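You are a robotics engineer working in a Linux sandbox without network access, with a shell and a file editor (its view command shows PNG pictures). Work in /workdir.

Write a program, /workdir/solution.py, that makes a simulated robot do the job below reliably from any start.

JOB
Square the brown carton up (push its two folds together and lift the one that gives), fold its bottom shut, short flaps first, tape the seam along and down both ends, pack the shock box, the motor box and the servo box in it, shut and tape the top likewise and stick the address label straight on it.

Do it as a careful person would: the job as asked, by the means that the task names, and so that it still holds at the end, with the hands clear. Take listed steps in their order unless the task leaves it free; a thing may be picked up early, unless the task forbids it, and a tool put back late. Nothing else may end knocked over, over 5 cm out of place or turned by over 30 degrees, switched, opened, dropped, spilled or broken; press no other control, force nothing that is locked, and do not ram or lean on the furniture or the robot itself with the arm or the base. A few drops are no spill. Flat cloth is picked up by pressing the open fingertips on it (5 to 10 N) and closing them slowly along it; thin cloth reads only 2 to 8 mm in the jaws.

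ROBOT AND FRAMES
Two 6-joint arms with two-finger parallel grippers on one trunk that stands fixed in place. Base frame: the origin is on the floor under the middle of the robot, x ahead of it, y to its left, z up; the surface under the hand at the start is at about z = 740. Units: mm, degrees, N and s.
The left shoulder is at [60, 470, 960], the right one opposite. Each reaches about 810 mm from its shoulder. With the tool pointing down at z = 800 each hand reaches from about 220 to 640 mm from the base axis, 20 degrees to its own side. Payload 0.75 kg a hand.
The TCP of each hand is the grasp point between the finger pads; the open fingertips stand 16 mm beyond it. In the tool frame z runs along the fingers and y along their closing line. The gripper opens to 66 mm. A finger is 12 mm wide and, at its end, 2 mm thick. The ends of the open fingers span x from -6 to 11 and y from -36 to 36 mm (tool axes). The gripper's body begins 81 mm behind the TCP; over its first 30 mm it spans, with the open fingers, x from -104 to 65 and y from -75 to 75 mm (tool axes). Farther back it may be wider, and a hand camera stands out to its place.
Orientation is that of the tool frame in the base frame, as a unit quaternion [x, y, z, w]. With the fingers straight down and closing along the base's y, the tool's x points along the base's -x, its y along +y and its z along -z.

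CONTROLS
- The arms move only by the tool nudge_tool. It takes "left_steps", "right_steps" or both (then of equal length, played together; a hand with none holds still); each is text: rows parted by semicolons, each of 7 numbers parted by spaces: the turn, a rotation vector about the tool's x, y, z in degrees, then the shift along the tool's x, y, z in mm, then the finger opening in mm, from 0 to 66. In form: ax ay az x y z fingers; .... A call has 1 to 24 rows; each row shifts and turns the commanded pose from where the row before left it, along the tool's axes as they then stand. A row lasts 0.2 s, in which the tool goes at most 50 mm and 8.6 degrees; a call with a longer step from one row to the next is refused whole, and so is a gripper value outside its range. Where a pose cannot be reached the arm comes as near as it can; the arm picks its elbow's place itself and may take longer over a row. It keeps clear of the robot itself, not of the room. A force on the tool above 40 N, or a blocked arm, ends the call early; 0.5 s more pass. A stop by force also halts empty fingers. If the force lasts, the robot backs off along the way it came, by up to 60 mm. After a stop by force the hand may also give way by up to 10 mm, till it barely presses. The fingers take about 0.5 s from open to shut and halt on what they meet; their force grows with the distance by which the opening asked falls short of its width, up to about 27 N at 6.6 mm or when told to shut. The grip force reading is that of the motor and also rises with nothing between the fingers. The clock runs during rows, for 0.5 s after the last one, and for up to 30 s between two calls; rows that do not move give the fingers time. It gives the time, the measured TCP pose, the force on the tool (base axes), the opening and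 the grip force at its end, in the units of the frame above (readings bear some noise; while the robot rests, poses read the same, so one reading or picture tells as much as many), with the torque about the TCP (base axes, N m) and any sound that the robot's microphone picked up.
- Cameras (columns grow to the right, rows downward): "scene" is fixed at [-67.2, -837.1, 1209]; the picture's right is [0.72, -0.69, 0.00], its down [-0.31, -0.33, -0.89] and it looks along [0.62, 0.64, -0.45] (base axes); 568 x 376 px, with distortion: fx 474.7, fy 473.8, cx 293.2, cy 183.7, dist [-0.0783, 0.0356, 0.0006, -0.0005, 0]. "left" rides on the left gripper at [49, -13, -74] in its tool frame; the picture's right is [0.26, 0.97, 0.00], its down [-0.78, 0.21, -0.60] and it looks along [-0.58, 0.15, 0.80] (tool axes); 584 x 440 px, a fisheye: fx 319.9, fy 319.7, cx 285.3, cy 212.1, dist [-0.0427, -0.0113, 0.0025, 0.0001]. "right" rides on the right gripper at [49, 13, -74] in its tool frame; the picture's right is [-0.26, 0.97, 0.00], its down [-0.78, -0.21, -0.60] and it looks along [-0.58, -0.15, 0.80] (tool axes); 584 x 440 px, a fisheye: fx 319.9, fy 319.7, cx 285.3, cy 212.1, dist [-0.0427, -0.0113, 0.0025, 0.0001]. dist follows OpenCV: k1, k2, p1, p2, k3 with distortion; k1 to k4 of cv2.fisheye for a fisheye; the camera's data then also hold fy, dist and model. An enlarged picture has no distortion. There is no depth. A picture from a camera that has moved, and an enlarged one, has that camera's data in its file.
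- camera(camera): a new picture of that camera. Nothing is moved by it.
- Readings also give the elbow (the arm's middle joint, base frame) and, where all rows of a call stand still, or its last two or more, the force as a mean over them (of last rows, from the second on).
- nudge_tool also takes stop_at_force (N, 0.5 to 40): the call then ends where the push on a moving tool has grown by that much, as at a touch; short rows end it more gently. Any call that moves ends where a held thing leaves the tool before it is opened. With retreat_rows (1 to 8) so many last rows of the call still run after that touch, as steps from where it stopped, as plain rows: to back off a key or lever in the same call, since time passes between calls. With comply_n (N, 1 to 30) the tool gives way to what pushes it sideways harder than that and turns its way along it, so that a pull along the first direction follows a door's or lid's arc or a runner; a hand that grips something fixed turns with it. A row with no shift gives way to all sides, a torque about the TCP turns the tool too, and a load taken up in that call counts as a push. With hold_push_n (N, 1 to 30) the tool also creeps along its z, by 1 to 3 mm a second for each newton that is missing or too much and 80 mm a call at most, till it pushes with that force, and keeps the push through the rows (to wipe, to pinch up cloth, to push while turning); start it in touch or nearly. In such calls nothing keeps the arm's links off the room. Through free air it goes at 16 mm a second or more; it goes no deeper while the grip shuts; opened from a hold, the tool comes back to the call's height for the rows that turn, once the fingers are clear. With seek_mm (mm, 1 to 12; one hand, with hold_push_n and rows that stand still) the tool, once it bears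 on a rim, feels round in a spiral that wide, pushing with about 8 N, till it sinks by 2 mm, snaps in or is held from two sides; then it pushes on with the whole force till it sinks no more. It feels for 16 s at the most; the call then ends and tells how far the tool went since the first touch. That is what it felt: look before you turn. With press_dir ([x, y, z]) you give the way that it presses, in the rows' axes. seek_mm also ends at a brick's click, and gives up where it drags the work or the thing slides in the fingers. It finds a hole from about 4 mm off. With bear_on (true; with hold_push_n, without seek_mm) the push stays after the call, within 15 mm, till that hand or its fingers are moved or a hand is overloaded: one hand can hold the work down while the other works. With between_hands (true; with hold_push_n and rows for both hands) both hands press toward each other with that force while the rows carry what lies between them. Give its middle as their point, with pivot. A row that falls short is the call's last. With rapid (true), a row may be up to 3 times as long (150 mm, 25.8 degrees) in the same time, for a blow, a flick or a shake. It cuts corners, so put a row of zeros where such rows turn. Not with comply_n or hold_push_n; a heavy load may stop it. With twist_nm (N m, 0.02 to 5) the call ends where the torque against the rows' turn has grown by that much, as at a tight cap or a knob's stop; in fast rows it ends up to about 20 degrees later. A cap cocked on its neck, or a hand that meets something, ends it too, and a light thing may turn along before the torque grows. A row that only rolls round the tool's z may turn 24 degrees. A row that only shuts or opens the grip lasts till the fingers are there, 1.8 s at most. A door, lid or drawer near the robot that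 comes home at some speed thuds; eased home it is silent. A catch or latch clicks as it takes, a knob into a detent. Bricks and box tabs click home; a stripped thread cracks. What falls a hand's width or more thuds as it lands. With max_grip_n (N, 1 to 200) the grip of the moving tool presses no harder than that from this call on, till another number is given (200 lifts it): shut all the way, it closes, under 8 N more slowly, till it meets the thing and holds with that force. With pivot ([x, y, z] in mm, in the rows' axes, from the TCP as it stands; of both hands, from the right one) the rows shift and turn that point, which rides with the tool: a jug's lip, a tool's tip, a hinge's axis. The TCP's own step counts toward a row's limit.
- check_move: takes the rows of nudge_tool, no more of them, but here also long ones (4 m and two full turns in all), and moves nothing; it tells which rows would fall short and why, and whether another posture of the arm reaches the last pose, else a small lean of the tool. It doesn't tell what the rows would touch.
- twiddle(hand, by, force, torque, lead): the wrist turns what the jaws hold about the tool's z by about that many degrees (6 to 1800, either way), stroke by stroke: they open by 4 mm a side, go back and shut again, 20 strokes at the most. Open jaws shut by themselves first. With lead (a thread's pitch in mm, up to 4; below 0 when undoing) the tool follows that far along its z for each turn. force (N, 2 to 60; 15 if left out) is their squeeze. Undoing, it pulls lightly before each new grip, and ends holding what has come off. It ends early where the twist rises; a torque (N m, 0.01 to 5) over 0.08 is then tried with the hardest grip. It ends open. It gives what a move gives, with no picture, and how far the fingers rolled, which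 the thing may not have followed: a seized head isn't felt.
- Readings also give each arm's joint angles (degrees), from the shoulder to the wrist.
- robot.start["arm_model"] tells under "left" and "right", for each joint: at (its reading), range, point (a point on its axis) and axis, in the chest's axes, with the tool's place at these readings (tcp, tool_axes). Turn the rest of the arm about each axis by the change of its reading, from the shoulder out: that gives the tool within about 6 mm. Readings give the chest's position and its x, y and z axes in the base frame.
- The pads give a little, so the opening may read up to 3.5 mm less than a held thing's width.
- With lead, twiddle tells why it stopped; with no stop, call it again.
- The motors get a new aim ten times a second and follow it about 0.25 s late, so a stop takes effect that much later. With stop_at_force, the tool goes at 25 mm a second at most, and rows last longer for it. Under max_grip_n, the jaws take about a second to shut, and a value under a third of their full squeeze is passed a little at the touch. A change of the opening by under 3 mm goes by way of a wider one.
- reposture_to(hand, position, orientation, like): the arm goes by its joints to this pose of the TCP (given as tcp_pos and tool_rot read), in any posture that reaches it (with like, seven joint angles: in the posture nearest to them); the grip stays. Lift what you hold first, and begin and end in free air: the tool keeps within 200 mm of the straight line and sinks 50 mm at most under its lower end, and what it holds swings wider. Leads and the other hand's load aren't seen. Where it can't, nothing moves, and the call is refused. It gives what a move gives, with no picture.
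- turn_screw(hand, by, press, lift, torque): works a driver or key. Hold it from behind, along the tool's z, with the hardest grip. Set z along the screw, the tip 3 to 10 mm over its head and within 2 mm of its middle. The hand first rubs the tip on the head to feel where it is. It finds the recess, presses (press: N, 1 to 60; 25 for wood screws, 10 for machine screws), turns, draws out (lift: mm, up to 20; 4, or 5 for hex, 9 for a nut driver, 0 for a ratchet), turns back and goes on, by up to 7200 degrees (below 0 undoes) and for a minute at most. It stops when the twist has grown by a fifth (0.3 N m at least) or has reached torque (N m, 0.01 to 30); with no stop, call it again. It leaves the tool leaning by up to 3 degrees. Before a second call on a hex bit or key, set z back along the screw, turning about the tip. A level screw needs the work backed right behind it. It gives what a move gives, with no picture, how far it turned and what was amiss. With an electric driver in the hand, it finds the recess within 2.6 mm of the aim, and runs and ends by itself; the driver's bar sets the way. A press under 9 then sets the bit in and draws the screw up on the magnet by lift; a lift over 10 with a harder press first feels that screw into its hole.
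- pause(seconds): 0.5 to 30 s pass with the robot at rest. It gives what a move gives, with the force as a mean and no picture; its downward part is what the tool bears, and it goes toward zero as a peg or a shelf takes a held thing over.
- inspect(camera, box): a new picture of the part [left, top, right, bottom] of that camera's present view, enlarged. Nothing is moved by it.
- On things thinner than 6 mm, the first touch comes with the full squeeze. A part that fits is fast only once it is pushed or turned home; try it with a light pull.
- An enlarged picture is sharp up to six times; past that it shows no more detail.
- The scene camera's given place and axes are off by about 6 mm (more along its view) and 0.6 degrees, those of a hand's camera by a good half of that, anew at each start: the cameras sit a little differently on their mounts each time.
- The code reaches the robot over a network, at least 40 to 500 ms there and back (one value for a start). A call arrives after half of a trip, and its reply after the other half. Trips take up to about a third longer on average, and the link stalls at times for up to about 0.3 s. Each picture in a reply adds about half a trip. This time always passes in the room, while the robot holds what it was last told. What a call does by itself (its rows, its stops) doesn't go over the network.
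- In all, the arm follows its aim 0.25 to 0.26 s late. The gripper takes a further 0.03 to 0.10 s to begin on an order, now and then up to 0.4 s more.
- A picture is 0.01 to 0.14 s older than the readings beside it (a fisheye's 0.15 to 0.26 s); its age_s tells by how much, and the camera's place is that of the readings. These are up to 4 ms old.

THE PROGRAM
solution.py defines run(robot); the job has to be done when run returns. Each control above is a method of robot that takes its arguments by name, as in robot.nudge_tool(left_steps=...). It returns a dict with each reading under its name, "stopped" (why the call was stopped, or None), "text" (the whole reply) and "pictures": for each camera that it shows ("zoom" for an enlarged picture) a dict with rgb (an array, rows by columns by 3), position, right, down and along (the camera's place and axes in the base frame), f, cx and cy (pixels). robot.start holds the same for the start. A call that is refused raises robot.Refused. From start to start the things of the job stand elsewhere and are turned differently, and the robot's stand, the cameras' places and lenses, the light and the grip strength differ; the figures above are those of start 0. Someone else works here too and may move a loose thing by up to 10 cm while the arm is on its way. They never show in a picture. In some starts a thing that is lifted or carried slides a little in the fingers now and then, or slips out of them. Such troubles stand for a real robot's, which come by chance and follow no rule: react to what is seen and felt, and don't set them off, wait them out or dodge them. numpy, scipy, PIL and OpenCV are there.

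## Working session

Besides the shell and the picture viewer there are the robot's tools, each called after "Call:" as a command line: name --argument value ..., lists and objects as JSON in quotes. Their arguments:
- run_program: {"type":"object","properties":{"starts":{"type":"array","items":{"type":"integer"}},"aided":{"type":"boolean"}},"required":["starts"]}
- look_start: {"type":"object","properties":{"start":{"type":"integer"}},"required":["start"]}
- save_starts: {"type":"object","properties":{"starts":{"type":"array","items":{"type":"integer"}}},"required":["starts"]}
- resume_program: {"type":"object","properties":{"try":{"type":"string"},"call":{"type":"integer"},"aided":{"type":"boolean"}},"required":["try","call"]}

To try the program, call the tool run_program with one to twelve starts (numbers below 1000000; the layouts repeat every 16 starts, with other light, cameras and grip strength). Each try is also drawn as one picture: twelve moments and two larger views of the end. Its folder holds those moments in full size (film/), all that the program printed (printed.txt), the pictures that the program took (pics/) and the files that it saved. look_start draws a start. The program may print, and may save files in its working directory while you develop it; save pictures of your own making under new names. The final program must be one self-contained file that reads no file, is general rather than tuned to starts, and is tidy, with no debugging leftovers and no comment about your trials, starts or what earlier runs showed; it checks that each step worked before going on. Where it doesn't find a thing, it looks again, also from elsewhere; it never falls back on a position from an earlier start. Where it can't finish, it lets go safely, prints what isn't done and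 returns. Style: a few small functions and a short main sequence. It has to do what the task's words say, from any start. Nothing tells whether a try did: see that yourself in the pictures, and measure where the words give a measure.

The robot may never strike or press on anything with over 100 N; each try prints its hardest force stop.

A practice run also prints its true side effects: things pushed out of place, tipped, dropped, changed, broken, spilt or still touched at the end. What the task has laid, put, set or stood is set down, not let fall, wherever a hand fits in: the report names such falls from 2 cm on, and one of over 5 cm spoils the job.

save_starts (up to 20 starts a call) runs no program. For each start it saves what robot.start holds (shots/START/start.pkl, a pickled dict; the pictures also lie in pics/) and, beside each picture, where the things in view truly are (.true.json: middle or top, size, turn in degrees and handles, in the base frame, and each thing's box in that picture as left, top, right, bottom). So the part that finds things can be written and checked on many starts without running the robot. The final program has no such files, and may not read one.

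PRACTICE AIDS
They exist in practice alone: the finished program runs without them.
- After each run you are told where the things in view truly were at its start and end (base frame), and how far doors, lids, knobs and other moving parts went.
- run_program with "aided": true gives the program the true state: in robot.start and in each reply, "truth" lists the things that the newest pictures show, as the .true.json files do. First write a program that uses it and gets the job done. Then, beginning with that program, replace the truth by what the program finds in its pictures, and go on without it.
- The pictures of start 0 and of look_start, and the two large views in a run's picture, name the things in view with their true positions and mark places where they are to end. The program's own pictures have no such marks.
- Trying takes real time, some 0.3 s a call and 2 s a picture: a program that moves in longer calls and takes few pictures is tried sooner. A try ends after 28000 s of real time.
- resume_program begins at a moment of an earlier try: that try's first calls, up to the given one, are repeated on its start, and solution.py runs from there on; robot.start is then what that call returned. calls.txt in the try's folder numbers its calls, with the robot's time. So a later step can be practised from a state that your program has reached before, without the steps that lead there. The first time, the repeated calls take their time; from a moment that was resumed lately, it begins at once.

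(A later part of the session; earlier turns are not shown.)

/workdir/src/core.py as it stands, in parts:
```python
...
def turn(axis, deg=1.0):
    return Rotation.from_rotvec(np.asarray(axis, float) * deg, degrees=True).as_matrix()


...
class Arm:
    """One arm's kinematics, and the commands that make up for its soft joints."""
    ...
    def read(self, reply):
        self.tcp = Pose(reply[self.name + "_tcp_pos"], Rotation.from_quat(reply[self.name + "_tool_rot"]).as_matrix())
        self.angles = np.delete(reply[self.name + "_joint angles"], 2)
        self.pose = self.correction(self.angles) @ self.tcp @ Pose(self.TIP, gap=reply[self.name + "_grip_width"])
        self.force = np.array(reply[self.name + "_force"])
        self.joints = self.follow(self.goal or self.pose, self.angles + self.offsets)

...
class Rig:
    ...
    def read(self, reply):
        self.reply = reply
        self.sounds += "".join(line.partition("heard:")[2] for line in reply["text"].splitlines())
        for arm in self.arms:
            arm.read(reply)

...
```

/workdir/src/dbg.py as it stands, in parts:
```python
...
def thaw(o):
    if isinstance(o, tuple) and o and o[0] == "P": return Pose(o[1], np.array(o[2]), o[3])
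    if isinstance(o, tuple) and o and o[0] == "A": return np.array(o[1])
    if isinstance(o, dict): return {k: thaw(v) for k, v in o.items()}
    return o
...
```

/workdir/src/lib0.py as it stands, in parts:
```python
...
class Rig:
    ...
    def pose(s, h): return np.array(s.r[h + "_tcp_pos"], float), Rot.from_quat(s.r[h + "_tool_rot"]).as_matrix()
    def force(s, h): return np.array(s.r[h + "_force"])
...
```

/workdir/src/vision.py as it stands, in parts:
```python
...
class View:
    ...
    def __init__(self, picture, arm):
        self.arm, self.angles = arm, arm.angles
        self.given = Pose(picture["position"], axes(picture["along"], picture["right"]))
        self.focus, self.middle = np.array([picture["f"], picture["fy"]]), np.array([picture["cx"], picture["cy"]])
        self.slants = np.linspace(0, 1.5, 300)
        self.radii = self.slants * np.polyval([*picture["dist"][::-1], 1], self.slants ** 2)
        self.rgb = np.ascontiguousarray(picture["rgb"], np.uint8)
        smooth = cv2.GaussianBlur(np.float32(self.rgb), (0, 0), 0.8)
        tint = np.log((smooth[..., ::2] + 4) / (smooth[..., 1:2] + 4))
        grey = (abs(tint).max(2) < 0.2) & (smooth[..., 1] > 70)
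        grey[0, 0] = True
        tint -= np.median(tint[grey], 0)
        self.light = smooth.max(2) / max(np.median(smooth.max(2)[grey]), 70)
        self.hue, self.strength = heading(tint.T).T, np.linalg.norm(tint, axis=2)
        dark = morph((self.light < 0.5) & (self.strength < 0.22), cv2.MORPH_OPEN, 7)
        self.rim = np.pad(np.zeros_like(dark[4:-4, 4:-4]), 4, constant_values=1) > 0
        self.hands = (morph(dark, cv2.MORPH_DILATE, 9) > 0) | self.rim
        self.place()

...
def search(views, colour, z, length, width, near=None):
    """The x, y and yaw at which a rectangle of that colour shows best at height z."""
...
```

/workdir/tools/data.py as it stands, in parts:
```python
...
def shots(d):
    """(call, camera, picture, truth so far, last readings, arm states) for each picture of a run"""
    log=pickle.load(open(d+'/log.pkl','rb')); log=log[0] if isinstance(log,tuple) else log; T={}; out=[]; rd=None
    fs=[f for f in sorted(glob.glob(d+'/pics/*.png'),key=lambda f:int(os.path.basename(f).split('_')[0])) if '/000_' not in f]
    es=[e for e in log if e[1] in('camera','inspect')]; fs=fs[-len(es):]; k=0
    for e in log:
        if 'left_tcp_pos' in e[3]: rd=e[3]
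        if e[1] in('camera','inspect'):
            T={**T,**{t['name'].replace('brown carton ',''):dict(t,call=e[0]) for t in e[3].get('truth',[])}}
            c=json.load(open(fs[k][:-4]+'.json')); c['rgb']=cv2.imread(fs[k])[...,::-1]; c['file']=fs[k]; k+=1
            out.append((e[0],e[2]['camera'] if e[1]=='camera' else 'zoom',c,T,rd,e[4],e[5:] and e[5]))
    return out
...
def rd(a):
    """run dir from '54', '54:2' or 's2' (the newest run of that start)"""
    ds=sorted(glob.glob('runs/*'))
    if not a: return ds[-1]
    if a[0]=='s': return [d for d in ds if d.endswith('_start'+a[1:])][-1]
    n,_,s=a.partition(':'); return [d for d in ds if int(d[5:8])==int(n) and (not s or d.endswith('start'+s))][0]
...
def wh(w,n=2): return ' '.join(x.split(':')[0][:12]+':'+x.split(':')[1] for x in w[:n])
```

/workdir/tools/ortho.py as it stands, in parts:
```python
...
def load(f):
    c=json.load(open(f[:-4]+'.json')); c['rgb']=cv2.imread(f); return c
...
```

Call:
resume_program --try "061_start9" --call 172 --aided true

```text
start 9: the program ran to its end; ended at 530 s after 47 calls; force stops 0; side effects: none; picture: runs/063_start9/film.png
truly, at the start (base frame, mm): brown carton middle [398.0, -119.0, 742.0], turned -89.0 degrees; shock box middle [346.0, 209.0, 758.0], turned 100.0 degrees; brown carton inside top [353.0, -120.0, 818.0], turned -89.0 degrees; motor box middle [415.0, 282.0, 767.0], turned 100.0 degrees; servo box middle [435.0, 168.0, 762.0], turned 100.0 degrees; address label middle [581.0, 99.0, 815.0], turned -93.0 degrees; brown carton left bottom flap middle [312.0, -91.0, 748.0], turned to 0.0 degrees (shut 90.0, open 0.0); brown carton front bottom flap middle [309.0, -121.0, 742.0], turned to 0.0 degrees (shut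 90.0, open 0.0); brown carton left wall middle [397.0, -89.0, 748.0], turned to 2.0 degrees (shut 90.0, open 0.0); spares board middle [386.0, 226.0, 743.0], turned 100.0 degrees; brown carton back bottom flap middle [312.0, -271.0, 751.0], turned to 0.0 degrees (shut 90.0, open 0.0); brown carton back wall middle [401.0, -269.0, 751.0], turned to 178.0 degrees (shut 90.0, open 0.0); brown carton left top flap middle [482.0, -88.0, 748.0], turned to 0.0 degrees (shut 90.0, open 0.0); brown carton front top flap middle [486.0, -118.0, 742.0], turned to 0.0 degrees (shut 90.0, open 0.0); brown carton back top flap middle [490.0, -267.0, 751.0], turned to 0.0 degrees (shut 90.0, open 0.0); label feeder middle [607.0, 98.0, 777.0], turned -93.0 degrees
truly, at the end (base frame, mm): brown carton middle [435.0, -178.0, 895.0], turned -63.0 degrees; shock box middle [346.0, 209.0, 758.0], turned 100.0 degrees; motor box middle [415.0, 282.0, 767.0], turned 100.0 degrees; servo box middle [435.0, 168.0, 762.0], turned 100.0 degrees; address label middle [581.0, 99.0, 815.0], turned -93.0 degrees; brown carton front top flap middle [355.0, -217.0, 894.0], turned to 1.4 degrees (shut 90.0, open 0.0)
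truly, parts that move: brown carton left bottom flap turns from 90 (shut) to 0 (open) degrees: 0 at the start, 0 to 95.1 on the way, 93.8 at the end; brown carton front bottom flap turns from 90 (shut) to 0 (open) degrees: 0 at the start, 0 to 90.3 on the way, 90.2 at the end; brown carton left wall turns from 90 (shut) to 0 (open) degrees: 2 at the start, 2 to 87.4 on the way, 87.4 at the end; brown carton back bottom flap turns from 90 (shut) to 0 (open) degrees: 0 at the start, 0 to 90.4 on the way, 90.2 at the end; brown carton back wall turns from 90 (shut) to 0 (open) degrees: 178 at the start, 92.6 to 178 on the way, 92.6 at the end; brown carton left top flap turns from 90 (shut) to 0 (open) degrees: 0 at the start, 0 to 0.8 on the way, 0.8 at the end; brown carton front top flap turns from 90 (shut) to 0 (open) degrees: 0 at the start, 0 to 2.1 on the way, 1.4 at the end; brown carton back top flap turns from 90 (shut) to 0 (open) degrees: 0 at the start, 0 to 1 on the way, 1 at the end
```

```bash
cd /workdir && python3 tools/v.py 63:9 t | uniq -w 4 && ONLY=^roll_q python3 tools/v.py 63:9 m 172 230 5;  python3 tools/v.py 63:9 z 172 230 5
```

```text
runs/063_start9 Trouble: the carton has not turned with the hands
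FAILED turn the carton over
191 fit locate:683 count_quarte:1089 [ 375.6 -214.8 115.8 -2. 90. 90. 90. 90. ] q0.67 true [ 447. -172.] 116 @191
208 fit locate:683 count_quarte:1089 [ 414.5 -199.4 116.1 -0.2 15.1 -16.1 11.3 8.2] q0.50 true [ 475. -158.] 117 @208
212 fit locate:683 count_quarte:1089 [ 403.8 -200.5 115.9 -2.1 90. 90. 90. 90. ] q0.69 true [ 475. -158.] 117 @212
218 FAIL main:0 ('turn the carton over',)
176 460s roll_quarter:1077 turn_over:1101 L[ 271 -127 850] e[-0.8 1.5 -3.1] a0 g0.0 f[-2 7 2] R[ 388 -351 850] e[1.6 2.3 1.2] a0 g0.0 f[0 0 2]
179 462s roll_quarter:1078 turn_over:1101 L[ 278 -141 850] e[-1.3 1.9 -4. ] a0 g0.0 f[-3 9 1] R[ 381 -337 850] e[ 2.6 1. -1. ] a0 g0.0 f[ 4 -2 -5]
181 468s roll_quarter:1079 turn_over:1101 L[ 344 -102 888] e[ 2.4 0.4 -3.6] a0 g0.0 f[-5 11 0] R[ 442 -302 888] e[-0.4 -3. 0.6] a0 g0.0 f[-2 -8 0]
183 470s roll_quarter:1079 turn_over:1101 L[ 344 -102 858] e[ 2.4 0.3 -0.4] a0 g0.0 f[-3 8 3] R[ 442 -302 858] e[ 1.5 -2.5 0.3] a1 g0.0 f[-4 -8 4]
185 473s roll_quarter:1080 turn_over:1101 L[332 -77 929] e[ 0.3 3.3 -6.3] a1 g0.0 f[ 0 -1 -4] R[ 454 -327 929] e[-1.2 0.9 -3.4] a0 g0.0 f[ 1 1 -4]
194 494s roll_quarter:1077 turn_over:1101 L[ 315 -104 815] e[-1.8 1.6 -1.9] a1 g0.0 f[-3 6 1] R[ 425 -331 815] e[ 0.4 0.5 -0.2] a0 g0.0 f[ 0 -1 2]
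196 496s roll_quarter:1078 turn_over:1101 L[ 322 -118 815] e[-2.5 2.2 -3. ] a0 g0.0 f[-4 7 1] R[ 419 -317 815] e[ 0.4 -0.6 -1.3] a0 g0.0 f[ 4 -2 -6]
198 502s roll_quarter:1079 turn_over:1101 L[ 344 -102 853] e[-0.8 0.2 -4.8] a0 g0.0 f[-6 11 1] R[ 442 -302 853] e[-0.4 -2.7 0.2] a0 g0.0 f[-2 -9 1]
200 504s roll_quarter:1079 turn_over:1101 L[ 344 -102 833] e[ 0.3 -0.9 0. ] a0 g0.0 f[-4 7 2] R[ 442 -302 833] e[ 1.5 -3.8 1. ] a1 g0.0 f[-3 -9 1]
202 507s roll_quarter:1080 turn_over:1101 L[332 -77 904] e[-0.8 2.7 -6.8] a1 g0.0 f[ 0 -2 -4] R[ 454 -327 904] e[-0.6 0.3 -2. ] a0 g0.0 f[ 1 0 -3]
11 pictures
```

View /workdir/tmp/m.jpg

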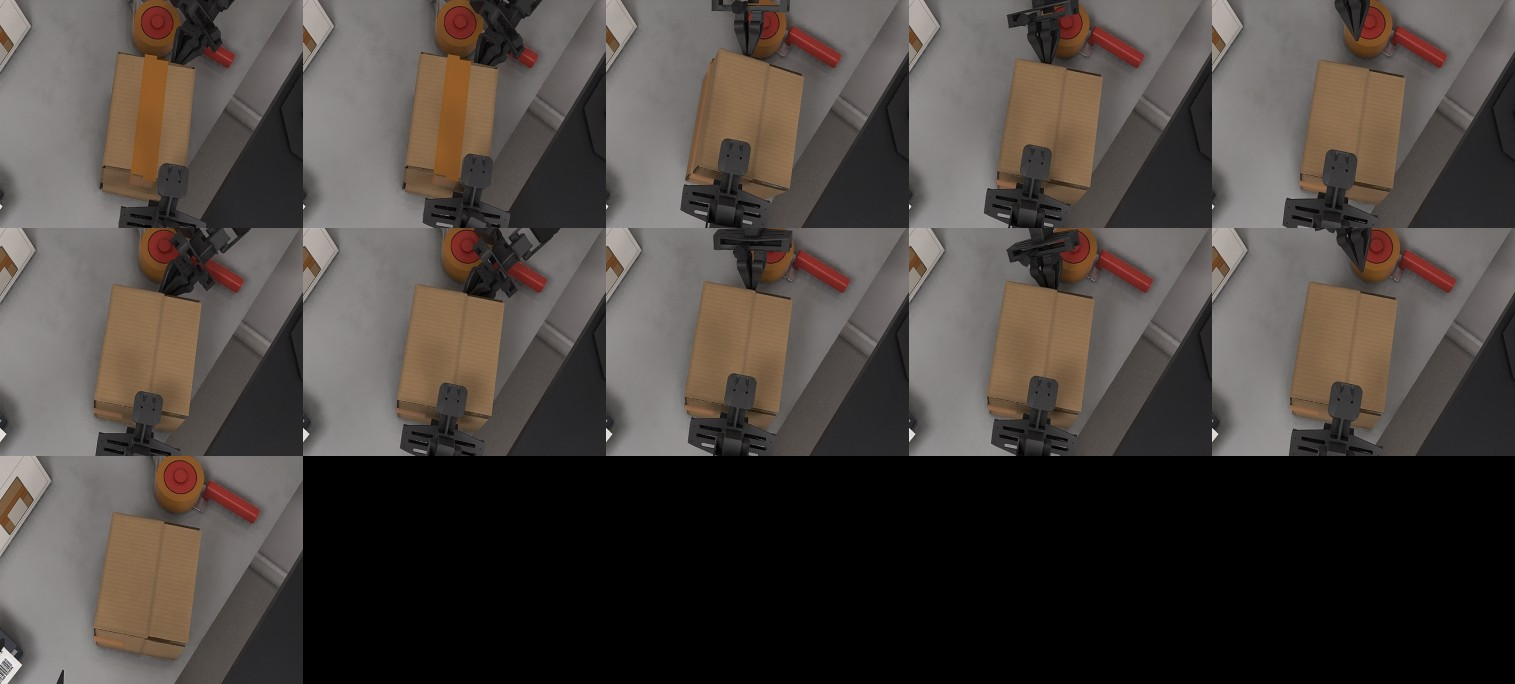

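View /workdir/runs/063_start9/film.png

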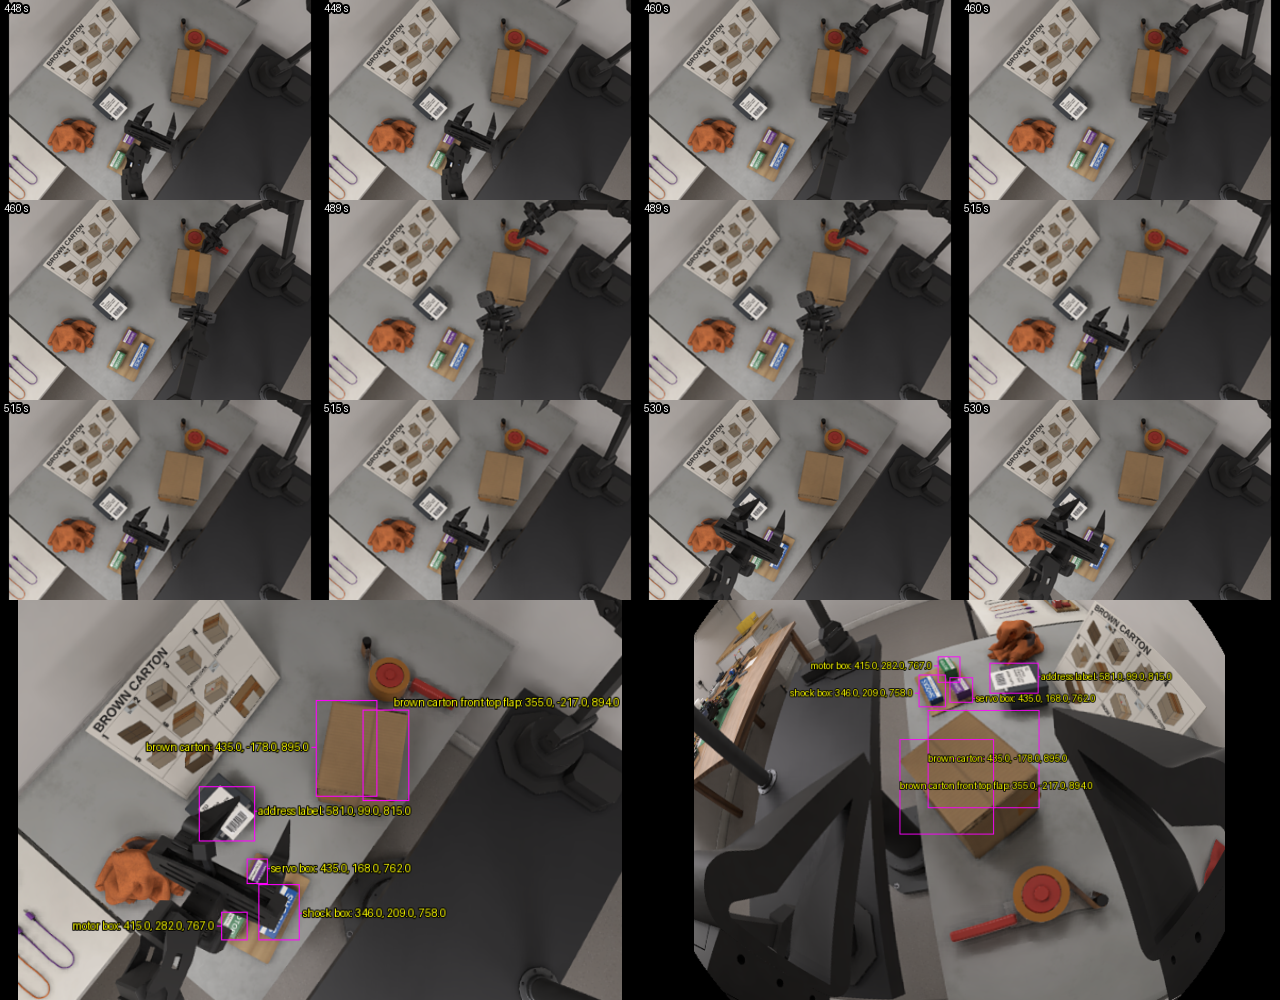

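```bash
cd /workdir && cat > tools/tr.py <<'E'
"""tr.py run lo hi [regex]: truth at the pictures"""
import sys; sys.path.insert(0,'tools')
from data import *
import re
A=sys.argv[1:]; log,notes=pickle.load(open(rd(A[0])+'/log.pkl','rb'))
for e in log:
    if int(A[1])<=e[0]<=int(A[2]) and e[3].get('truth') and e[1]=='inspect':
        print(e[0],'; '.join(f"{t['name'].replace('brown carton ','')} {np.round(t.get('centre',t.get('top'))).astype(int)} "+' '.join(f'{v:.0f}' for k,v in t.items() if k in('yaw','angle','turned_to','position','value') and np.ndim(v)==0) for t in e[3]['truth'] if re.search(A[3] if len(A)>3 else 'carton',t['name'])))
E
python3 tools/tr.py 63:9 176 204; echo; python3 tools/tr.py 62:9 179 204; echo; python3 tools/tr.py 61:9 172 204; echo;  python3 tools/tr.py 61:0 174 206; python3 - <<'E'
import pickle
log,_=pickle.load(open('/workdir/runs/063_start9/log.pkl','rb'))
print([t for t in [e for e in log if e[0]==199][0][3]['truth'] if 'carton' in t['name']])
E
```

```text
178 brown carton [ 296 -253  866] -62; inside [ 364 -217  911] -62; left wall [ 316 -125  866] ; right wall [ 416 -314  866] ; right top flap [ 416 -314  782] ; left bottom flap [ 332 -159  910] ; left top flap [ 316 -126  782] ; right bottom flap [ 399 -280  912] ; front bottom flap [ 330 -235  917] ; front top flap [ 298 -252  778] ; back bottom flap [ 402 -205  917] 
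180 brown carton [ 297 -252  866] -62; inside [ 365 -216  911] -62; left wall [ 316 -125  866] ; right wall [ 416 -314  866] ; left bottom flap [ 333 -159  910] ; right top flap [ 416 -314  782] ; left top flap [ 317 -125  782] ; right bottom flap [ 400 -279  912] ; front bottom flap [ 330 -234  917] ; front top flap [ 298 -252  778] ; back bottom flap [ 402 -204  917] 
182 brown carton [ 405 -194  924] -64; inside [ 447 -175  848] -64; right wall [ 455 -294  849] ; left wall [ 362 -101  845] ; right top flap [ 378 -331  848] ; left top flap [ 286 -138  844] ; left bottom flap [ 418 -117  848] ; right bottom flap [ 479 -240  848] ; front bottom flap [ 452 -172  887] ; front top flap [ 325 -232  922] ; back bottom flap [ 456 -179  810] ; back wall [ 411 -201  771] 
184 brown carton [ 408 -194  897] -64; inside [ 447 -173  820] -64; right wall [ 456 -292  818] ; left wall [ 361 -100  821] ; right top flap [ 380 -329  819] ; left top flap [ 285 -138  821] ; left bottom flap [ 418 -115  822] ; right bottom flap [ 480 -238  817] ; front bottom flap [ 453 -171  858] ; front top flap [ 328 -233  896] ; back bottom flap [ 455 -176  781] 
186 brown carton [ 407 -192  895] -64; inside [ 447 -172  819] -64; right wall [ 456 -291  818] ; left wall [361 -99 818] ; right top flap [ 380 -328  819] ; left top flap [ 285 -138  818] ; right bottom flap [ 480 -236  817] ; left bottom flap [ 417 -114  820] ; front top flap [ 327 -232  894] ; front bottom flap [ 452 -170  857] ; back bottom flap [ 455 -175  780] 
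195 brown carton [ 407 -192  895] -64; inside [ 447 -172  819] -64; right top flap [ 380 -328  819] ; left top flap [ 285 -138  818] ; left wall [361 -99 818] ; right wall [ 456 -291  818] ; left bottom flap [ 417 -114  820] ; right bottom flap [ 480 -236  817] ; front top flap [ 327 -232  894] ; back top flap [ 330 -237  742] ; front bottom flap [ 452 -170  857] 
197 brown carton [ 407 -192  895] -64; inside [ 447 -172  819] -64; right top flap [ 380 -328  819] ; left top flap [ 285 -138  818] ; left wall [361 -99 818] ; right wall [ 456 -291  818] ; left bottom flap [ 417 -114  820] ; right bottom flap [ 480 -236  817] ; front top flap [ 327 -232  894] ; back top flap [ 330 -237  742] ; front bottom flap [ 452 -170  857] 
199 brown carton [ 433 -179  895] -64; inside [ 473 -159  819] -64; right top flap [ 406 -315  819] ; left top flap [ 312 -125  818] ; left wall [387 -86 818] ; right wall [ 482 -278  818] ; left bottom flap [ 444 -101  820] ; right bottom flap [ 507 -223  817] ; front top flap [ 354 -219  894] ; front bottom flap [ 479 -157  857] ; back top flap [ 357 -224  742] 
201 brown carton [ 435 -179  895] -63; inside [ 475 -159  819] -63; right top flap [ 409 -315  819] ; left top flap [ 313 -125  818] ; right wall [ 485 -277  818] ; left wall [389 -86 818] ; left bottom flap [ 445 -100  820] ; right bottom flap [ 509 -222  817] ; front top flap [ 356 -219  894] ; front bottom flap [ 480 -156  857] ; back top flap [ 359 -225  742] 
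203 brown carton [ 435 -178  895] -63; inside [ 475 -158  819] -63; right top flap [ 408 -314  819] ; right wall [ 484 -276  818] ; left top flap [ 313 -123  818] ; left wall [388 -85 818] ; left bottom flap [445 -99 820] ; right bottom flap [ 508 -221  817] ; front top flap [ 355 -217  894] ; front bottom flap [ 480 -155  857] ; back bottom flap [ 483 -161  780] 

180 brown carton [ 296 -251  867] -62; inside [ 364 -215  911] -62; left wall [ 316 -123  866] ; right wall [ 415 -312  867] ; left bottom flap [ 332 -157  910] ; right bottom flap [ 399 -278  912] ; right top flap [ 415 -312  782] ; left top flap [ 316 -124  782] ; front bottom flap [ 330 -233  917] ; back bottom flap [ 401 -203  917] ; back wall [ 435 -185  867] 
182 brown carton [ 324 -235  949] -62; inside [ 399 -197  920] -62; left wall [ 322 -122  887] ; right wall [ 421 -311  895] ; left bottom flap [ 367 -139  918] ; right bottom flap [ 434 -260  922] ; right top flap [ 365 -343  840] ; left top flap [ 266 -154  832] ; front bottom flap [ 380 -205  953] ; back bottom flap [ 429 -190  895] ; back wall [ 418 -198  833] ; front top flap [ 266 -268  891] 
184 brown carton [ 375 -210  895] -63; inside [ 414 -190  819] -63; left wall [ 328 -117  818] ; right wall [ 425 -308  818] ; left bottom flap [ 384 -131  820] ; right bottom flap [ 448 -253  817] ; right top flap [ 349 -346  819] ; left top flap [ 252 -157  818] ; front bottom flap [ 420 -187  857] ; back bottom flap [ 423 -193  780] ; back wall [ 378 -216  742] 
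186 brown carton [ 374 -208  895] -63; inside [ 413 -187  819] -63; left wall [ 326 -116  818] ; right wall [ 424 -306  818] ; left bottom flap [ 383 -129  820] ; right bottom flap [ 447 -251  817] ; right top flap [ 349 -345  819] ; left top flap [ 251 -155  818] ; front bottom flap [ 418 -185  857] ; front top flap [ 295 -249  894] ; back bottom flap [ 421 -191  780] 
195 brown carton [ 374 -208  895] -63; left wall [ 326 -116  818] ; right wall [ 424 -306  818] ; right top flap [ 349 -345  819] ; left top flap [ 251 -155  818] ; left bottom flap [ 383 -129  820] ; right bottom flap [ 447 -251  817] ; front bottom flap [ 418 -185  857] ; back bottom flap [ 421 -191  780] ; back wall [ 377 -214  742] ; front top flap [ 295 -249  894] 
197 brown carton [ 375 -210  895] -63; left wall [ 327 -117  818] ; right wall [ 425 -307  818] ; right top flap [ 349 -346  819] ; left bottom flap [ 384 -131  820] ; left top flap [ 252 -157  818] ; right bottom flap [ 448 -252  817] ; front bottom flap [ 419 -186  857] ; back bottom flap [ 422 -192  780] ; back wall [ 378 -215  742] ; front top flap [ 296 -250  894] 
199 brown carton [ 381 -208  895] -64; inside [ 421 -189  819] -64; left wall [ 336 -115  818] ; right wall [ 428 -308  818] ; left top flap [ 259 -152  818] ; left bottom flap [ 392 -130  820] ; right top flap [ 351 -344  819] ; right bottom flap [ 453 -254  817] ; front bottom flap [ 426 -187  857] ; front top flap [ 300 -247  894] ; back bottom flap [ 429 -193  780] 
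201 brown carton [ 380 -207  895] -63; inside [ 420 -187  819] -63; left wall [ 333 -115  818] ; right wall [ 429 -305  818] ; left bottom flap [ 390 -129  820] ; right bottom flap [ 453 -251  817] ; left top flap [ 258 -153  818] ; right top flap [ 354 -344  819] ; front bottom flap [ 425 -184  857] ; back bottom flap [ 428 -190  780] ; back wall [ 383 -213  742] 
203 brown carton [ 378 -204  895] -63; inside [ 418 -184  819] -63; left wall [ 331 -112  818] ; right wall [ 428 -302  818] ; left bottom flap [ 387 -126  820] ; right top flap [ 353 -341  819] ; left top flap [ 255 -151  818] ; right bottom flap [ 452 -247  817] ; front bottom flap [ 423 -181  857] ; front top flap [ 299 -245  894] ; back bottom flap [ 426 -187  780] 

176 brown carton [ 296 -253  866] -62; inside [ 364 -217  911] -62; left wall [ 316 -125  866] ; right wall [ 416 -314  866] ; right top flap [ 416 -314  782] ; left bottom flap [ 332 -159  910] ; left top flap [ 316 -126  782] ; right bottom flap [ 399 -280  912] ; front bottom flap [ 330 -235  917] ; back bottom flap [ 402 -205  917] ; back wall [ 435 -187  866] 
178 brown carton [ 296 -251  866] -62; inside [ 364 -215  911] -62; left wall [ 315 -123  866] ; right wall [ 416 -312  866] ; left bottom flap [ 332 -158  910] ; right bottom flap [ 399 -277  912] ; right top flap [ 416 -312  782] ; left top flap [ 316 -124  782] ; front bottom flap [ 330 -233  917] ; back bottom flap [ 401 -202  917] ; back wall [ 435 -184  866] ; front top flap [ 297 -250  778] 
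180 brown carton [ 301 -250  866] -62; inside [ 369 -214  911] -62; right wall [ 421 -310  866] ; left wall [ 319 -122  866] ; left bottom flap [ 336 -157  910] ; right bottom flap [ 404 -276  912] ; right top flap [ 421 -310  782] ; left top flap [ 320 -123  782] ; back bottom flap [ 406 -201  917] ; front bottom flap [ 335 -232  917] ; back wall [ 439 -183  866] 
182 brown carton [ 300 -247  866] -62; inside [ 368 -211  911] -62; right wall [ 420 -308  866] ; right top flap [ 420 -308  782] ; left wall [ 319 -119  866] ; left top flap [ 320 -120  782] ; left bottom flap [ 336 -154  910] ; right bottom flap [ 403 -274  912] ; back wall [ 439 -180  866] ; back top flap [ 439 -180  778] ; back bottom flap [ 405 -198  917] 
184 brown carton [ 300 -247  866] -62; inside [ 368 -211  911] -62; right top flap [ 420 -308  782] ; right wall [ 420 -308  866] ; left wall [ 320 -119  866] ; left top flap [ 320 -120  782] ; left bottom flap [ 336 -154  910] ; right bottom flap [ 403 -274  912] ; back wall [ 439 -181  866] ; back top flap [ 439 -181  778] ; back bottom flap [ 405 -199  917] 
186 brown carton [ 300 -247  866] -62; inside [ 368 -211  911] -62; right top flap [ 420 -308  782] ; right wall [ 420 -308  866] ; left top flap [ 320 -120  782] ; left wall [ 320 -119  866] ; left bottom flap [ 336 -154  910] ; right bottom flap [ 403 -274  912] ; back top flap [ 439 -181  778] ; back wall [ 439 -181  866] ; back bottom flap [ 405 -199  917] 
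188 brown carton [ 300 -247  866] -62; inside [ 368 -211  911] -62; left wall [ 320 -119  866] ; right wall [ 420 -308  866] ; right top flap [ 420 -308  782] ; left top flap [ 320 -120  782] ; left bottom flap [ 336 -154  910] ; right bottom flap [ 403 -274  912] ; front bottom flap [ 334 -229  917] ; back bottom flap [ 405 -199  917] ; back wall [ 439 -181  866] 
190 brown carton [ 300 -246  866] -62; inside [ 368 -210  911] -62; left wall [ 319 -118  866] ; right wall [ 420 -307  866] ; left bottom flap [ 336 -153  910] ; right top flap [ 420 -306  782] ; left top flap [ 319 -119  782] ; right bottom flap [ 403 -272  912] ; front bottom flap [ 334 -228  917] ; back bottom flap [ 405 -197  917] ; back wall [ 439 -179  866] 
192 brown carton [ 302 -247  866] -62; inside [ 370 -211  911] -62; right wall [ 421 -309  866] ; left wall [ 322 -120  866] ; left bottom flap [ 338 -154  910] ; right bottom flap [ 405 -274  912] ; right top flap [ 421 -308  782] ; left top flap [ 322 -120  782] ; back bottom flap [ 407 -199  917] ; back wall [ 441 -181  866] ; front bottom flap [ 336 -229  917] ; back top flap [ 441 -181  778] 
194 brown carton [ 301 -246  866] -62; inside [ 369 -210  911] -62; right top flap [ 420 -306  782] ; left top flap [ 321 -120  782] ; right wall [ 421 -307  866] ; left wall [ 321 -118  866] ; left bottom flap [ 337 -153  910] ; right bottom flap [ 404 -273  912] ; back top flap [ 440 -179  778] ; back wall [ 440 -179  866] ; front top flap [ 302 -246  778] 
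196 brown carton [ 301 -246  866] -62; inside [ 369 -210  911] -62; right top flap [ 420 -306  782] ; left top flap [ 321 -119  782] ; left wall [ 321 -118  866] ; right wall [ 421 -307  866] ; left bottom flap [ 337 -153  910] ; right bottom flap [ 404 -273  912] ; back top flap [ 440 -179  778] ; back wall [ 440 -179  866] ; front top flap [ 302 -246  778] 
198 brown carton [ 301 -246  866] -62; inside [ 369 -210  911] -62; left top flap [ 321 -119  782] ; right top flap [ 420 -306  782] ; right wall [ 421 -307  866] ; left wall [ 321 -118  866] ; left bottom flap [ 337 -153  910] ; right bottom flap [ 404 -273  912] ; back top flap [ 440 -179  778] ; back wall [ 440 -179  866] ; front top flap [ 302 -245  778] 
200 brown carton [ 301 -246  866] -62; inside [ 369 -210  911] -62; right wall [ 421 -307  866] ; left wall [ 321 -118  866] ; left bottom flap [ 337 -153  910] ; right bottom flap [ 404 -273  912] ; right top flap [ 420 -306  782] ; left top flap [ 321 -119  782] ; back bottom flap [ 406 -197  917] ; back wall [ 440 -179  866] ; front bottom flap [ 335 -228  917] 

178 brown carton [ 285 -311  866] -63; inside [ 353 -276  911] -63; left wall [ 306 -184  866] ; right wall [ 403 -374  866] ; left top flap [ 307 -184  782] ; right top flap [ 403 -374  782] ; left bottom flap [ 322 -218  911] ; right bottom flap [ 387 -339  913] ; front bottom flap [ 319 -293  917] ; back bottom flap [ 390 -264  917] ; back wall [ 425 -247  866] ; front top flap [ 286 -310  778] 
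180 brown carton [ 285 -311  866] -63; inside [ 353 -276  911] -63; left wall [ 306 -183  866] ; right wall [ 403 -374  866] ; left bottom flap [ 322 -218  911] ; right bottom flap [ 387 -339  913] ; left top flap [ 307 -184  782] ; right top flap [ 403 -374  782] ; front bottom flap [ 319 -293  917] ; back bottom flap [ 390 -264  917] ; back wall [ 425 -247  866] ; front top flap [ 286 -310  778] 
182 brown carton [ 339 -278  944] -63; inside [ 401 -246  890] -63; left wall [ 317 -173  874] ; right wall [ 415 -362  873] ; left bottom flap [ 371 -188  892] ; right bottom flap [ 437 -308  889] ; right top flap [ 345 -398  841] ; left top flap [ 247 -209  841] ; front bottom flap [ 393 -250  928] ; back bottom flap [ 422 -242  857] ; back wall [ 393 -257  802] ; front top flap [ 266 -316  910] 
184 brown carton [ 368 -259  896] -63; inside [ 407 -238  820] -63; left wall [ 320 -166  820] ; right wall [ 418 -356  818] ; left bottom flap [ 378 -179  822] ; right bottom flap [ 442 -301  817] ; right top flap [ 342 -395  819] ; left top flap [ 245 -205  820] ; front bottom flap [ 413 -236  858] ; back bottom flap [ 415 -241  781] ; back wall [ 370 -264  743] ; front top flap [ 289 -300  895] 
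186 brown carton [ 367 -260  895] -62; inside [ 406 -239  819] -62; left wall [ 318 -169  818] ; right wall [ 418 -358  818] ; left bottom flap [ 376 -181  820] ; right bottom flap [ 442 -302  817] ; right top flap [ 343 -397  819] ; left top flap [ 243 -209  818] ; front bottom flap [ 411 -237  857] ; back bottom flap [ 414 -242  780] ; back wall [ 370 -266  742] ; back top flap [ 291 -308  742] 
188 brown carton [ 367 -260  895] -62; inside [ 406 -239  819] -62; left wall [ 318 -169  818] ; right wall [ 418 -358  818] ; left bottom flap [ 376 -181  820] ; right top flap [ 343 -397  819] ; right bottom flap [ 442 -302  817] ; left top flap [ 243 -209  818] ; front bottom flap [ 411 -237  857] ; back bottom flap [ 414 -242  780] ; back wall [ 370 -266  742] ; back top flap [ 291 -308  742] 
190 brown carton [ 367 -260  895] -62; inside [ 406 -239  819] -62; left wall [ 318 -169  818] ; right wall [ 418 -358  818] ; right top flap [ 343 -397  819] ; left top flap [ 243 -209  818] ; left bottom flap [ 376 -181  820] ; right bottom flap [ 442 -302  817] ; front bottom flap [ 411 -237  857] ; front top flap [ 288 -302  894] ; back bottom flap [ 414 -242  780] ; back wall [ 370 -266  742] 
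192 brown carton [ 366 -260  895] -62; inside [ 406 -239  819] -62; left wall [ 318 -169  818] ; right wall [ 418 -357  818] ; right top flap [ 343 -397  819] ; left top flap [ 243 -209  818] ; left bottom flap [ 376 -181  820] ; right bottom flap [ 442 -302  817] ; front bottom flap [ 411 -237  857] ; front top flap [ 288 -302  894] ; back bottom flap [ 414 -242  780] ; back wall [ 370 -266  742] 
194 brown carton [ 405 -245  862] -66; inside [ 357 -269  792] -66; right wall [ 386 -375  837] ; left wall [ 298 -180  829] ; left top flap [ 268 -191  908] ; right top flap [ 356 -386  915] ; right bottom flap [ 386 -335  792] ; left bottom flap [ 332 -209  788] ; front top flap [ 373 -256  944] ; front bottom flap [ 391 -253  801] ; back bottom flap [ 329 -289  772] ; back wall [ 279 -311  804] 
196 brown carton [ 405 -243  793] -66; inside [ 335 -275  748] -66; left wall [ 292 -181  792] ; right wall [ 381 -375  794] ; left top flap [ 292 -181  877] ; right top flap [ 380 -375  879] ; left bottom flap [ 309 -215  746] ; right bottom flap [ 364 -342  747] ; front bottom flap [ 370 -260  743] ; front top flap [ 404 -243  882] ; back bottom flap [ 303 -297  743] ; back wall [ 268 -313  793] 
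198 brown carton [ 405 -244  793] -66; inside [ 335 -276  748] -66; left wall [ 293 -181  792] ; right wall [ 380 -376  793] ; left top flap [ 293 -181  877] ; right top flap [ 380 -376  878] ; left bottom flap [ 310 -215  746] ; right bottom flap [ 363 -342  746] ; front bottom flap [ 371 -260  742] ; front top flap [ 405 -244  881] ; back bottom flap [ 303 -297  742] ; back wall [ 268 -313  793] 
200 brown carton [ 405 -244  792] -66; inside [ 335 -275  748] -66; left wall [ 293 -181  792] ; right wall [ 380 -376  792] ; right top flap [ 381 -376  877] ; left top flap [ 293 -181  877] ; left bottom flap [ 310 -215  746] ; right bottom flap [ 363 -342  746] ; front bottom flap [ 371 -260  742] ; front top flap [ 405 -244  881] ; back bottom flap [ 303 -297  742] ; back wall [ 268 -313  792] 
202 brown carton [ 405 -244  792] -66; inside [ 335 -275  748] -66; left top flap [ 293 -181  877] ; right top flap [ 381 -376  877] ; left wall [ 293 -181  792] ; right wall [ 380 -376  792] ; left bottom flap [ 310 -215  746] ; front top flap [ 405 -244  881] ; right bottom flap [ 363 -342  746] ; back top flap [ 268 -313  881] ; front bottom flap [ 371 -260  742] ; back wall [ 268 -313  792] 
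[{'name': 'brown carton', 'centre': [433.0, -179.0, 895.0], 'size': [210.0, 101.0, 4.0], 'yaw': -64.0, 'tilt': 180, 'foot_top_z': [894.0, 897.0]}, {'name': 'brown carton inside', 'top': [473.0, -159.0, 819.0], 'size': [198.0, 138.0], 'yaw': -64.0}, {'name': 'brown carton right top flap', 'centre': [406.0, -315.0, 819.0], 'handles': [[380.0, -329.0, 819.0]], 'moves': 'turns', 'axis': [0.02, -0.04, -1.0], 'pivot': [441.0, -298.0, 819.0], 'now': 0.0, 'shut_open': [90.0, 0.0]}, {'name': 'brown carton left top flap', 'centre': [312.0, -125.0, 818.0], 'handles': [[285.0, -138.0, 818.0]], 'moves': 'turns', 'axis': [-0.02, 0.04, 1.0], 'pivot': [346.0, -107.0, 818.0], 'now': 0.8, 'shut_open': [90.0, 0.0]}, {'name': 'brown carton left wall', 'centre': [387.0, -86.0, 818.0], 'moves': 'turns', 'axis': [0.9, 0.44, 0.0], 'pivot': [390.0, -91.0, 743.0], 'now': 87.4, 'shut_open': [90.0, 0.0]}, {'name': 'brown carton right wall', 'centre': [482.0, -278.0, 818.0], 'moves': 'turns', 'axis': [0.9, 0.44, 0.0], 'pivot': [480.0, -273.0, 894.0], 'now': 87.4, 'shut_open': [90.0, 0.0]}, {'name': 'brown carton left bottom flap', 'centre': [444.0, -101.0, 820.0], 'handles': [[456.0, -129.0, 797.0]], 'moves': 'turns', 'axis': [0.02, -0.04, -1.0], 'pivot': [429.0, -65.0, 818.0], 'now': 93.8, 'shut_open': [90.0, 0.0]}, {'name': 'brown carton right bottom flap', 'centre': [507.0, -223.0, 817.0], 'handles': [[492.0, -196.0, 840.0]], 'moves': 'turns', 'axis': [-0.02, 0.04, 1.0], 'pivot': [524.0, -257.0, 819.0], 'now': 91.3, 'shut_open': [90.0, 0.0]}, {'name': 'brown carton front top flap', 'centre': [354.0, -219.0, 894.0], 'handles': [[327.0, -232.0, 894.0]], 'moves': 'turns', 'axis': [0.44, -0.9, 0.0], 'pivot': [388.0, -202.0, 895.0], 'now': 1.4, 'shut_open': [90.0, 0.0]}, {'name': 'brown carton front bottom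 flap', 'centre': [479.0, -157.0, 857.0], 'handles': [[463.0, -126.0, 827.0]], 'moves': 'turns', 'axis': [-0.44, 0.9, 0.0], 'pivot': [479.0, -156.0, 895.0], 'now': 90.2, 'shut_open': [90.0, 0.0]}, {'name': 'brown carton back top flap', 'centre': [357.0, -224.0, 742.0], 'handles': [[330.0, -238.0, 743.0]], 'moves': 'turns', 'axis': [-0.44, 0.9, 0.0], 'pivot': [391.0, -207.0, 742.0], 'now': 1.0, 'shut_open': [90.0, 0.0]}]
```

```bash
cd /workdir && python3 - <<'E'
import sys; sys.path.insert(0,'tools')
from data import *
for r,cs in (('63:9',(179,181,183,196,198,200)),('62:9',(179,181,183,196,198,200)),('61:9',(177,179,181,189,191,193)),('61:0',(179,181,183,191,193,195)),('61:3',(178,180,182,190,192,194))):
    log,_=pickle.load(open(rd(r)+'/log.pkl','rb'))
    for e in log:
        if e[0] in cs and e[1]=='nudge_tool':
            s=f'{r} {e[0]} {wh(e[5],1)}'
            for h in('left','right'):
                a=Arm(h,1 if h=='right' else -1); vars(a).update(thaw(e[4][h])); a.read(e[3])
                n=turn(Z,116)@X*(1 if h=='right' else -1)
                s+=f" {h[0]} n_tool{np.round(a.pose.R.T@n*100).astype(int)} tilt {np.degrees(np.arcsin(a.pose.R[:,2]@n)):.0f} err {(a.pose.p-a.goal.p)@n:.1f} cmd {(a.sent.p-a.tcp.p)@n:.1f} f {a.force@n:.1f} T{np.round(np.array(e[3][h+'_torque'])*100).astype(int)}"
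            print(s)
E
```

```text
63:9 179 roll_quarter:1078 l n_tool[-82  -3  57] tilt 35 err -2.3 cmd 5.3 f -9.7 T[-8 -6 -3] r n_tool[57  1 82] tilt 55 err -0.3 cmd -1.1 f -3.1 T[10  1 12]
63:9 181 roll_quarter:1079 l n_tool[-82   0  58] tilt 35 err 0.7 cmd 6.0 f -12.2 T[-1 -6  2] r n_tool[59  0 81] tilt 54 err -2.5 cmd 23.5 f -5.9 T[  1 -11 -12]
63:9 183 roll_quarter:1079 l n_tool[-82   0  58] tilt 35 err 0.8 cmd 6.5 f -8.8 T[19  7  3] r n_tool[59 -1 81] tilt 54 err -2.9 cmd 23.7 f -5.6 T[  0 -11 -13]
63:9 196 roll_quarter:1078 l n_tool[-82   1  57] tilt 35 err -3.1 cmd 6.6 f -8.4 T[-9 -9 -5] r n_tool[77  0 64] tilt 40 err -0.7 cmd -0.8 f -3.2 T[18  0 10]
63:9 198 roll_quarter:1079 l n_tool[-82   0  57] tilt 35 err -0.6 cmd 8.3 f -11.9 T[-3 -5 -2] r n_tool[77 -1 64] tilt 40 err -2.3 cmd 24.2 f -7.2 T[  2 -12  -7]
63:9 200 roll_quarter:1079 l n_tool[-82   0  57] tilt 35 err 1.0 cmd 6.9 f -8.4 T[24  9 -1] r n_tool[76 -1 64] tilt 40 err -4.1 cmd 26.0 f -6.5 T[  4 -14 -10]
62:9 179 roll_quarter:1076 l n_tool[-82  -3  57] tilt 34 err -2.8 cmd 5.7 f -8.7 T[ -7 -10  -6] r n_tool[67  2 75] tilt 48 err -0.3 cmd -0.7 f -4.7 T[11  4 10]
62:9 181 roll_quarter:1077 l n_tool[-82  -1  57] tilt 35 err 1.1 cmd 7.5 f -3.5 T[26  7 -1] r n_tool[68  1 73] tilt 47 err -3.3 cmd 27.8 f -9.4 T[ -2 -13 -19]
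62:9 183 roll_quarter:1077 l n_tool[-82   0  58] tilt 35 err 2.1 cmd 7.9 f -9.1 T[25 12  1] r n_tool[68 -1 73] tilt 47 err -4.6 cmd 29.7 f -8.6 T[-11  -6  -5]
62:9 196 roll_quarter:1076 l n_tool[-83  -1  56] tilt 34 err -2.3 cmd 5.8 f -8.5 T[-11 -10  -2] r n_tool[76  1 65] tilt 40 err -1.4 cmd -0.1 f -3.9 T[15  1  9]
62:9 198 roll_quarter:1077 l n_tool[-82  -1  57] tilt 35 err 0.4 cmd 10.0 f -4.2 T[ 7 -2 -2] r n_tool[76  0 64] tilt 40 err -3.0 cmd 28.6 f -9.3 T[ -1 -14 -22]
62:9 200 roll_quarter:1077 l n_tool[-81   0  58] tilt 36 err 3.1 cmd 7.6 f -9.7 T[22 14  4] r n_tool[77 -1 64] tilt 40 err -6.3 cmd 32.1 f -10.0 T[ 2 11  3]
61:9 177 turn_over:1045 l n_tool[-83  -1  55] tilt 33 err -2.5 cmd 4.7 f -9.9 T[ -2   3 -14] r n_tool[76  1 66] tilt 41 err -1.4 cmd 0.3 f -5.0 T[12  1 11]
61:9 179 turn_over:1046 l n_tool[-81  -1  58] tilt 35 err 2.2 cmd 5.1 f -10.9 T[  3 -10  -4] r n_tool[77  0 64] tilt 40 err -5.4 cmd 31.2 f -9.2 T[ -5 -16  -7]
61:9 181 turn_over:1046 l n_tool[-82   0  58] tilt 35 err 0.6 cmd 10.5 f -15.8 T[  7   1 -29] r n_tool[77  0 64] tilt 40 err -3.3 cmd 29.1 f -9.8 T[ 7 16 12]
61:9 189 turn_over:1045 l n_tool[-82   1  57] tilt 35 err -0.7 cmd 3.1 f -10.6 T[ -6  -1 -12] r n_tool[77  0 64] tilt 40 err -2.5 cmd 1.4 f -3.9 T[12  3 10]
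61:9 191 turn_over:1046 l n_tool[-81   0  58] tilt 36 err 1.8 cmd 5.8 f -10.7 T[ 1 -8 -3] r n_tool[77 -1 64] tilt 40 err -4.8 cmd 30.8 f -9.7 T[ -3 -15  -7]
61:9 193 turn_over:1046 l n_tool[-82   0  58] tilt 35 err 0.7 cmd 10.7 f -15.5 T[  3   4 -29] r n_tool[77  0 64] tilt 40 err -2.6 cmd 28.5 f -9.4 T[ 6 14 15]
61:0 179 turn_over:1045 l n_tool[-72  -1  69] tilt 44 err -2.7 cmd 4.9 f -9.7 T[ -7  -5 -16] r n_tool[67  1 74] tilt 48 err -1.8 cmd 0.3 f -3.1 T[ 5  3 12]
61:0 181 turn_over:1046 l n_tool[-70   0  72] tilt 46 err -0.1 cmd 6.3 f -8.2 T[  0 -12  -1] r n_tool[69  0 73] tilt 47 err -2.8 cmd 23.7 f -8.8 T[ -1 -11  -7]
61:0 183 turn_over:1046 l n_tool[-71  -1  71] tilt 45 err -1.8 cmd 11.0 f -18.5 T[  7 -13  -8] r n_tool[68  0 73] tilt 47 err -0.6 cmd 21.4 f -9.0 T[13 14 -2]
61:0 191 turn_over:1045 l n_tool[-71   1  70] tilt 45 err -3.3 cmd 5.9 f -8.7 T[ -4   2 -13] r n_tool[69  0 73] tilt 47 err -2.0 cmd 0.4 f -3.9 T[8 8 9]
61:0 193 turn_over:1046 l n_tool[-70   0  71] tilt 45 err -1.1 cmd 7.3 f -8.9 T[ -2 -12   2] r n_tool[68  0 73] tilt 47 err -1.7 cmd 22.8 f -7.1 T[  1 -13 -13]
61:0 195 turn_over:1046 l n_tool[-71  -1  71] tilt 45 err -1.8 cmd 11.2 f -16.4 T[ 9 -3 -7] r n_tool[68  0 73] tilt 47 err -0.6 cmd 21.3 f -7.2 T[ 9 15  6]
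61:3 178 turn_over:1045 l n_tool[-71   0  70] tilt 44 err -3.0 cmd 4.9 f -11.4 T[ -3  -2 -13] r n_tool[68  0 73] tilt 47 err -1.9 cmd 0.4 f -4.7 T[10  5 11]
61:3 180 turn_over:1046 l n_tool[-70   0  71] tilt 45 err 0.1 cmd 5.6 f -7.1 T[ 0 -9 -1] r n_tool[68  1 73] tilt 47 err 0.1 cmd 22.3 f -6.3 T[  2 -14 -12]
61:3 182 turn_over:1046 l n_tool[-70  -1  71] tilt 45 err -1.5 cmd 10.4 f -16.3 T[ 8 -9 -3] r n_tool[68  1 73] tilt 47 err 2.3 cmd 19.4 f -6.6 T[ 9 13  0]
61:3 190 turn_over:1045 l n_tool[-71   1  70] tilt 45 err -3.4 cmd 5.7 f -8.7 T[ -6   0 -13] r n_tool[68 -1 73] tilt 47 err -3.1 cmd 1.5 f -4.0 T[ 8  4 14]
61:3 192 turn_over:1046 l n_tool[-70   0  71] tilt 46 err -0.3 cmd 6.3 f -7.9 T[  2 -11   3] r n_tool[68  1 73] tilt 47 err 0.5 cmd 21.8 f -5.8 T[  0 -19 -13]
61:3 194 turn_over:1046 l n_tool[-70  -1  71] tilt 45 err -1.6 cmd 10.6 f -16.2 T[ 8 -4 -9] r n_tool[68  1 73] tilt 47 err 2.3 cmd 19.4 f -5.2 T[ 6 18  6]
```

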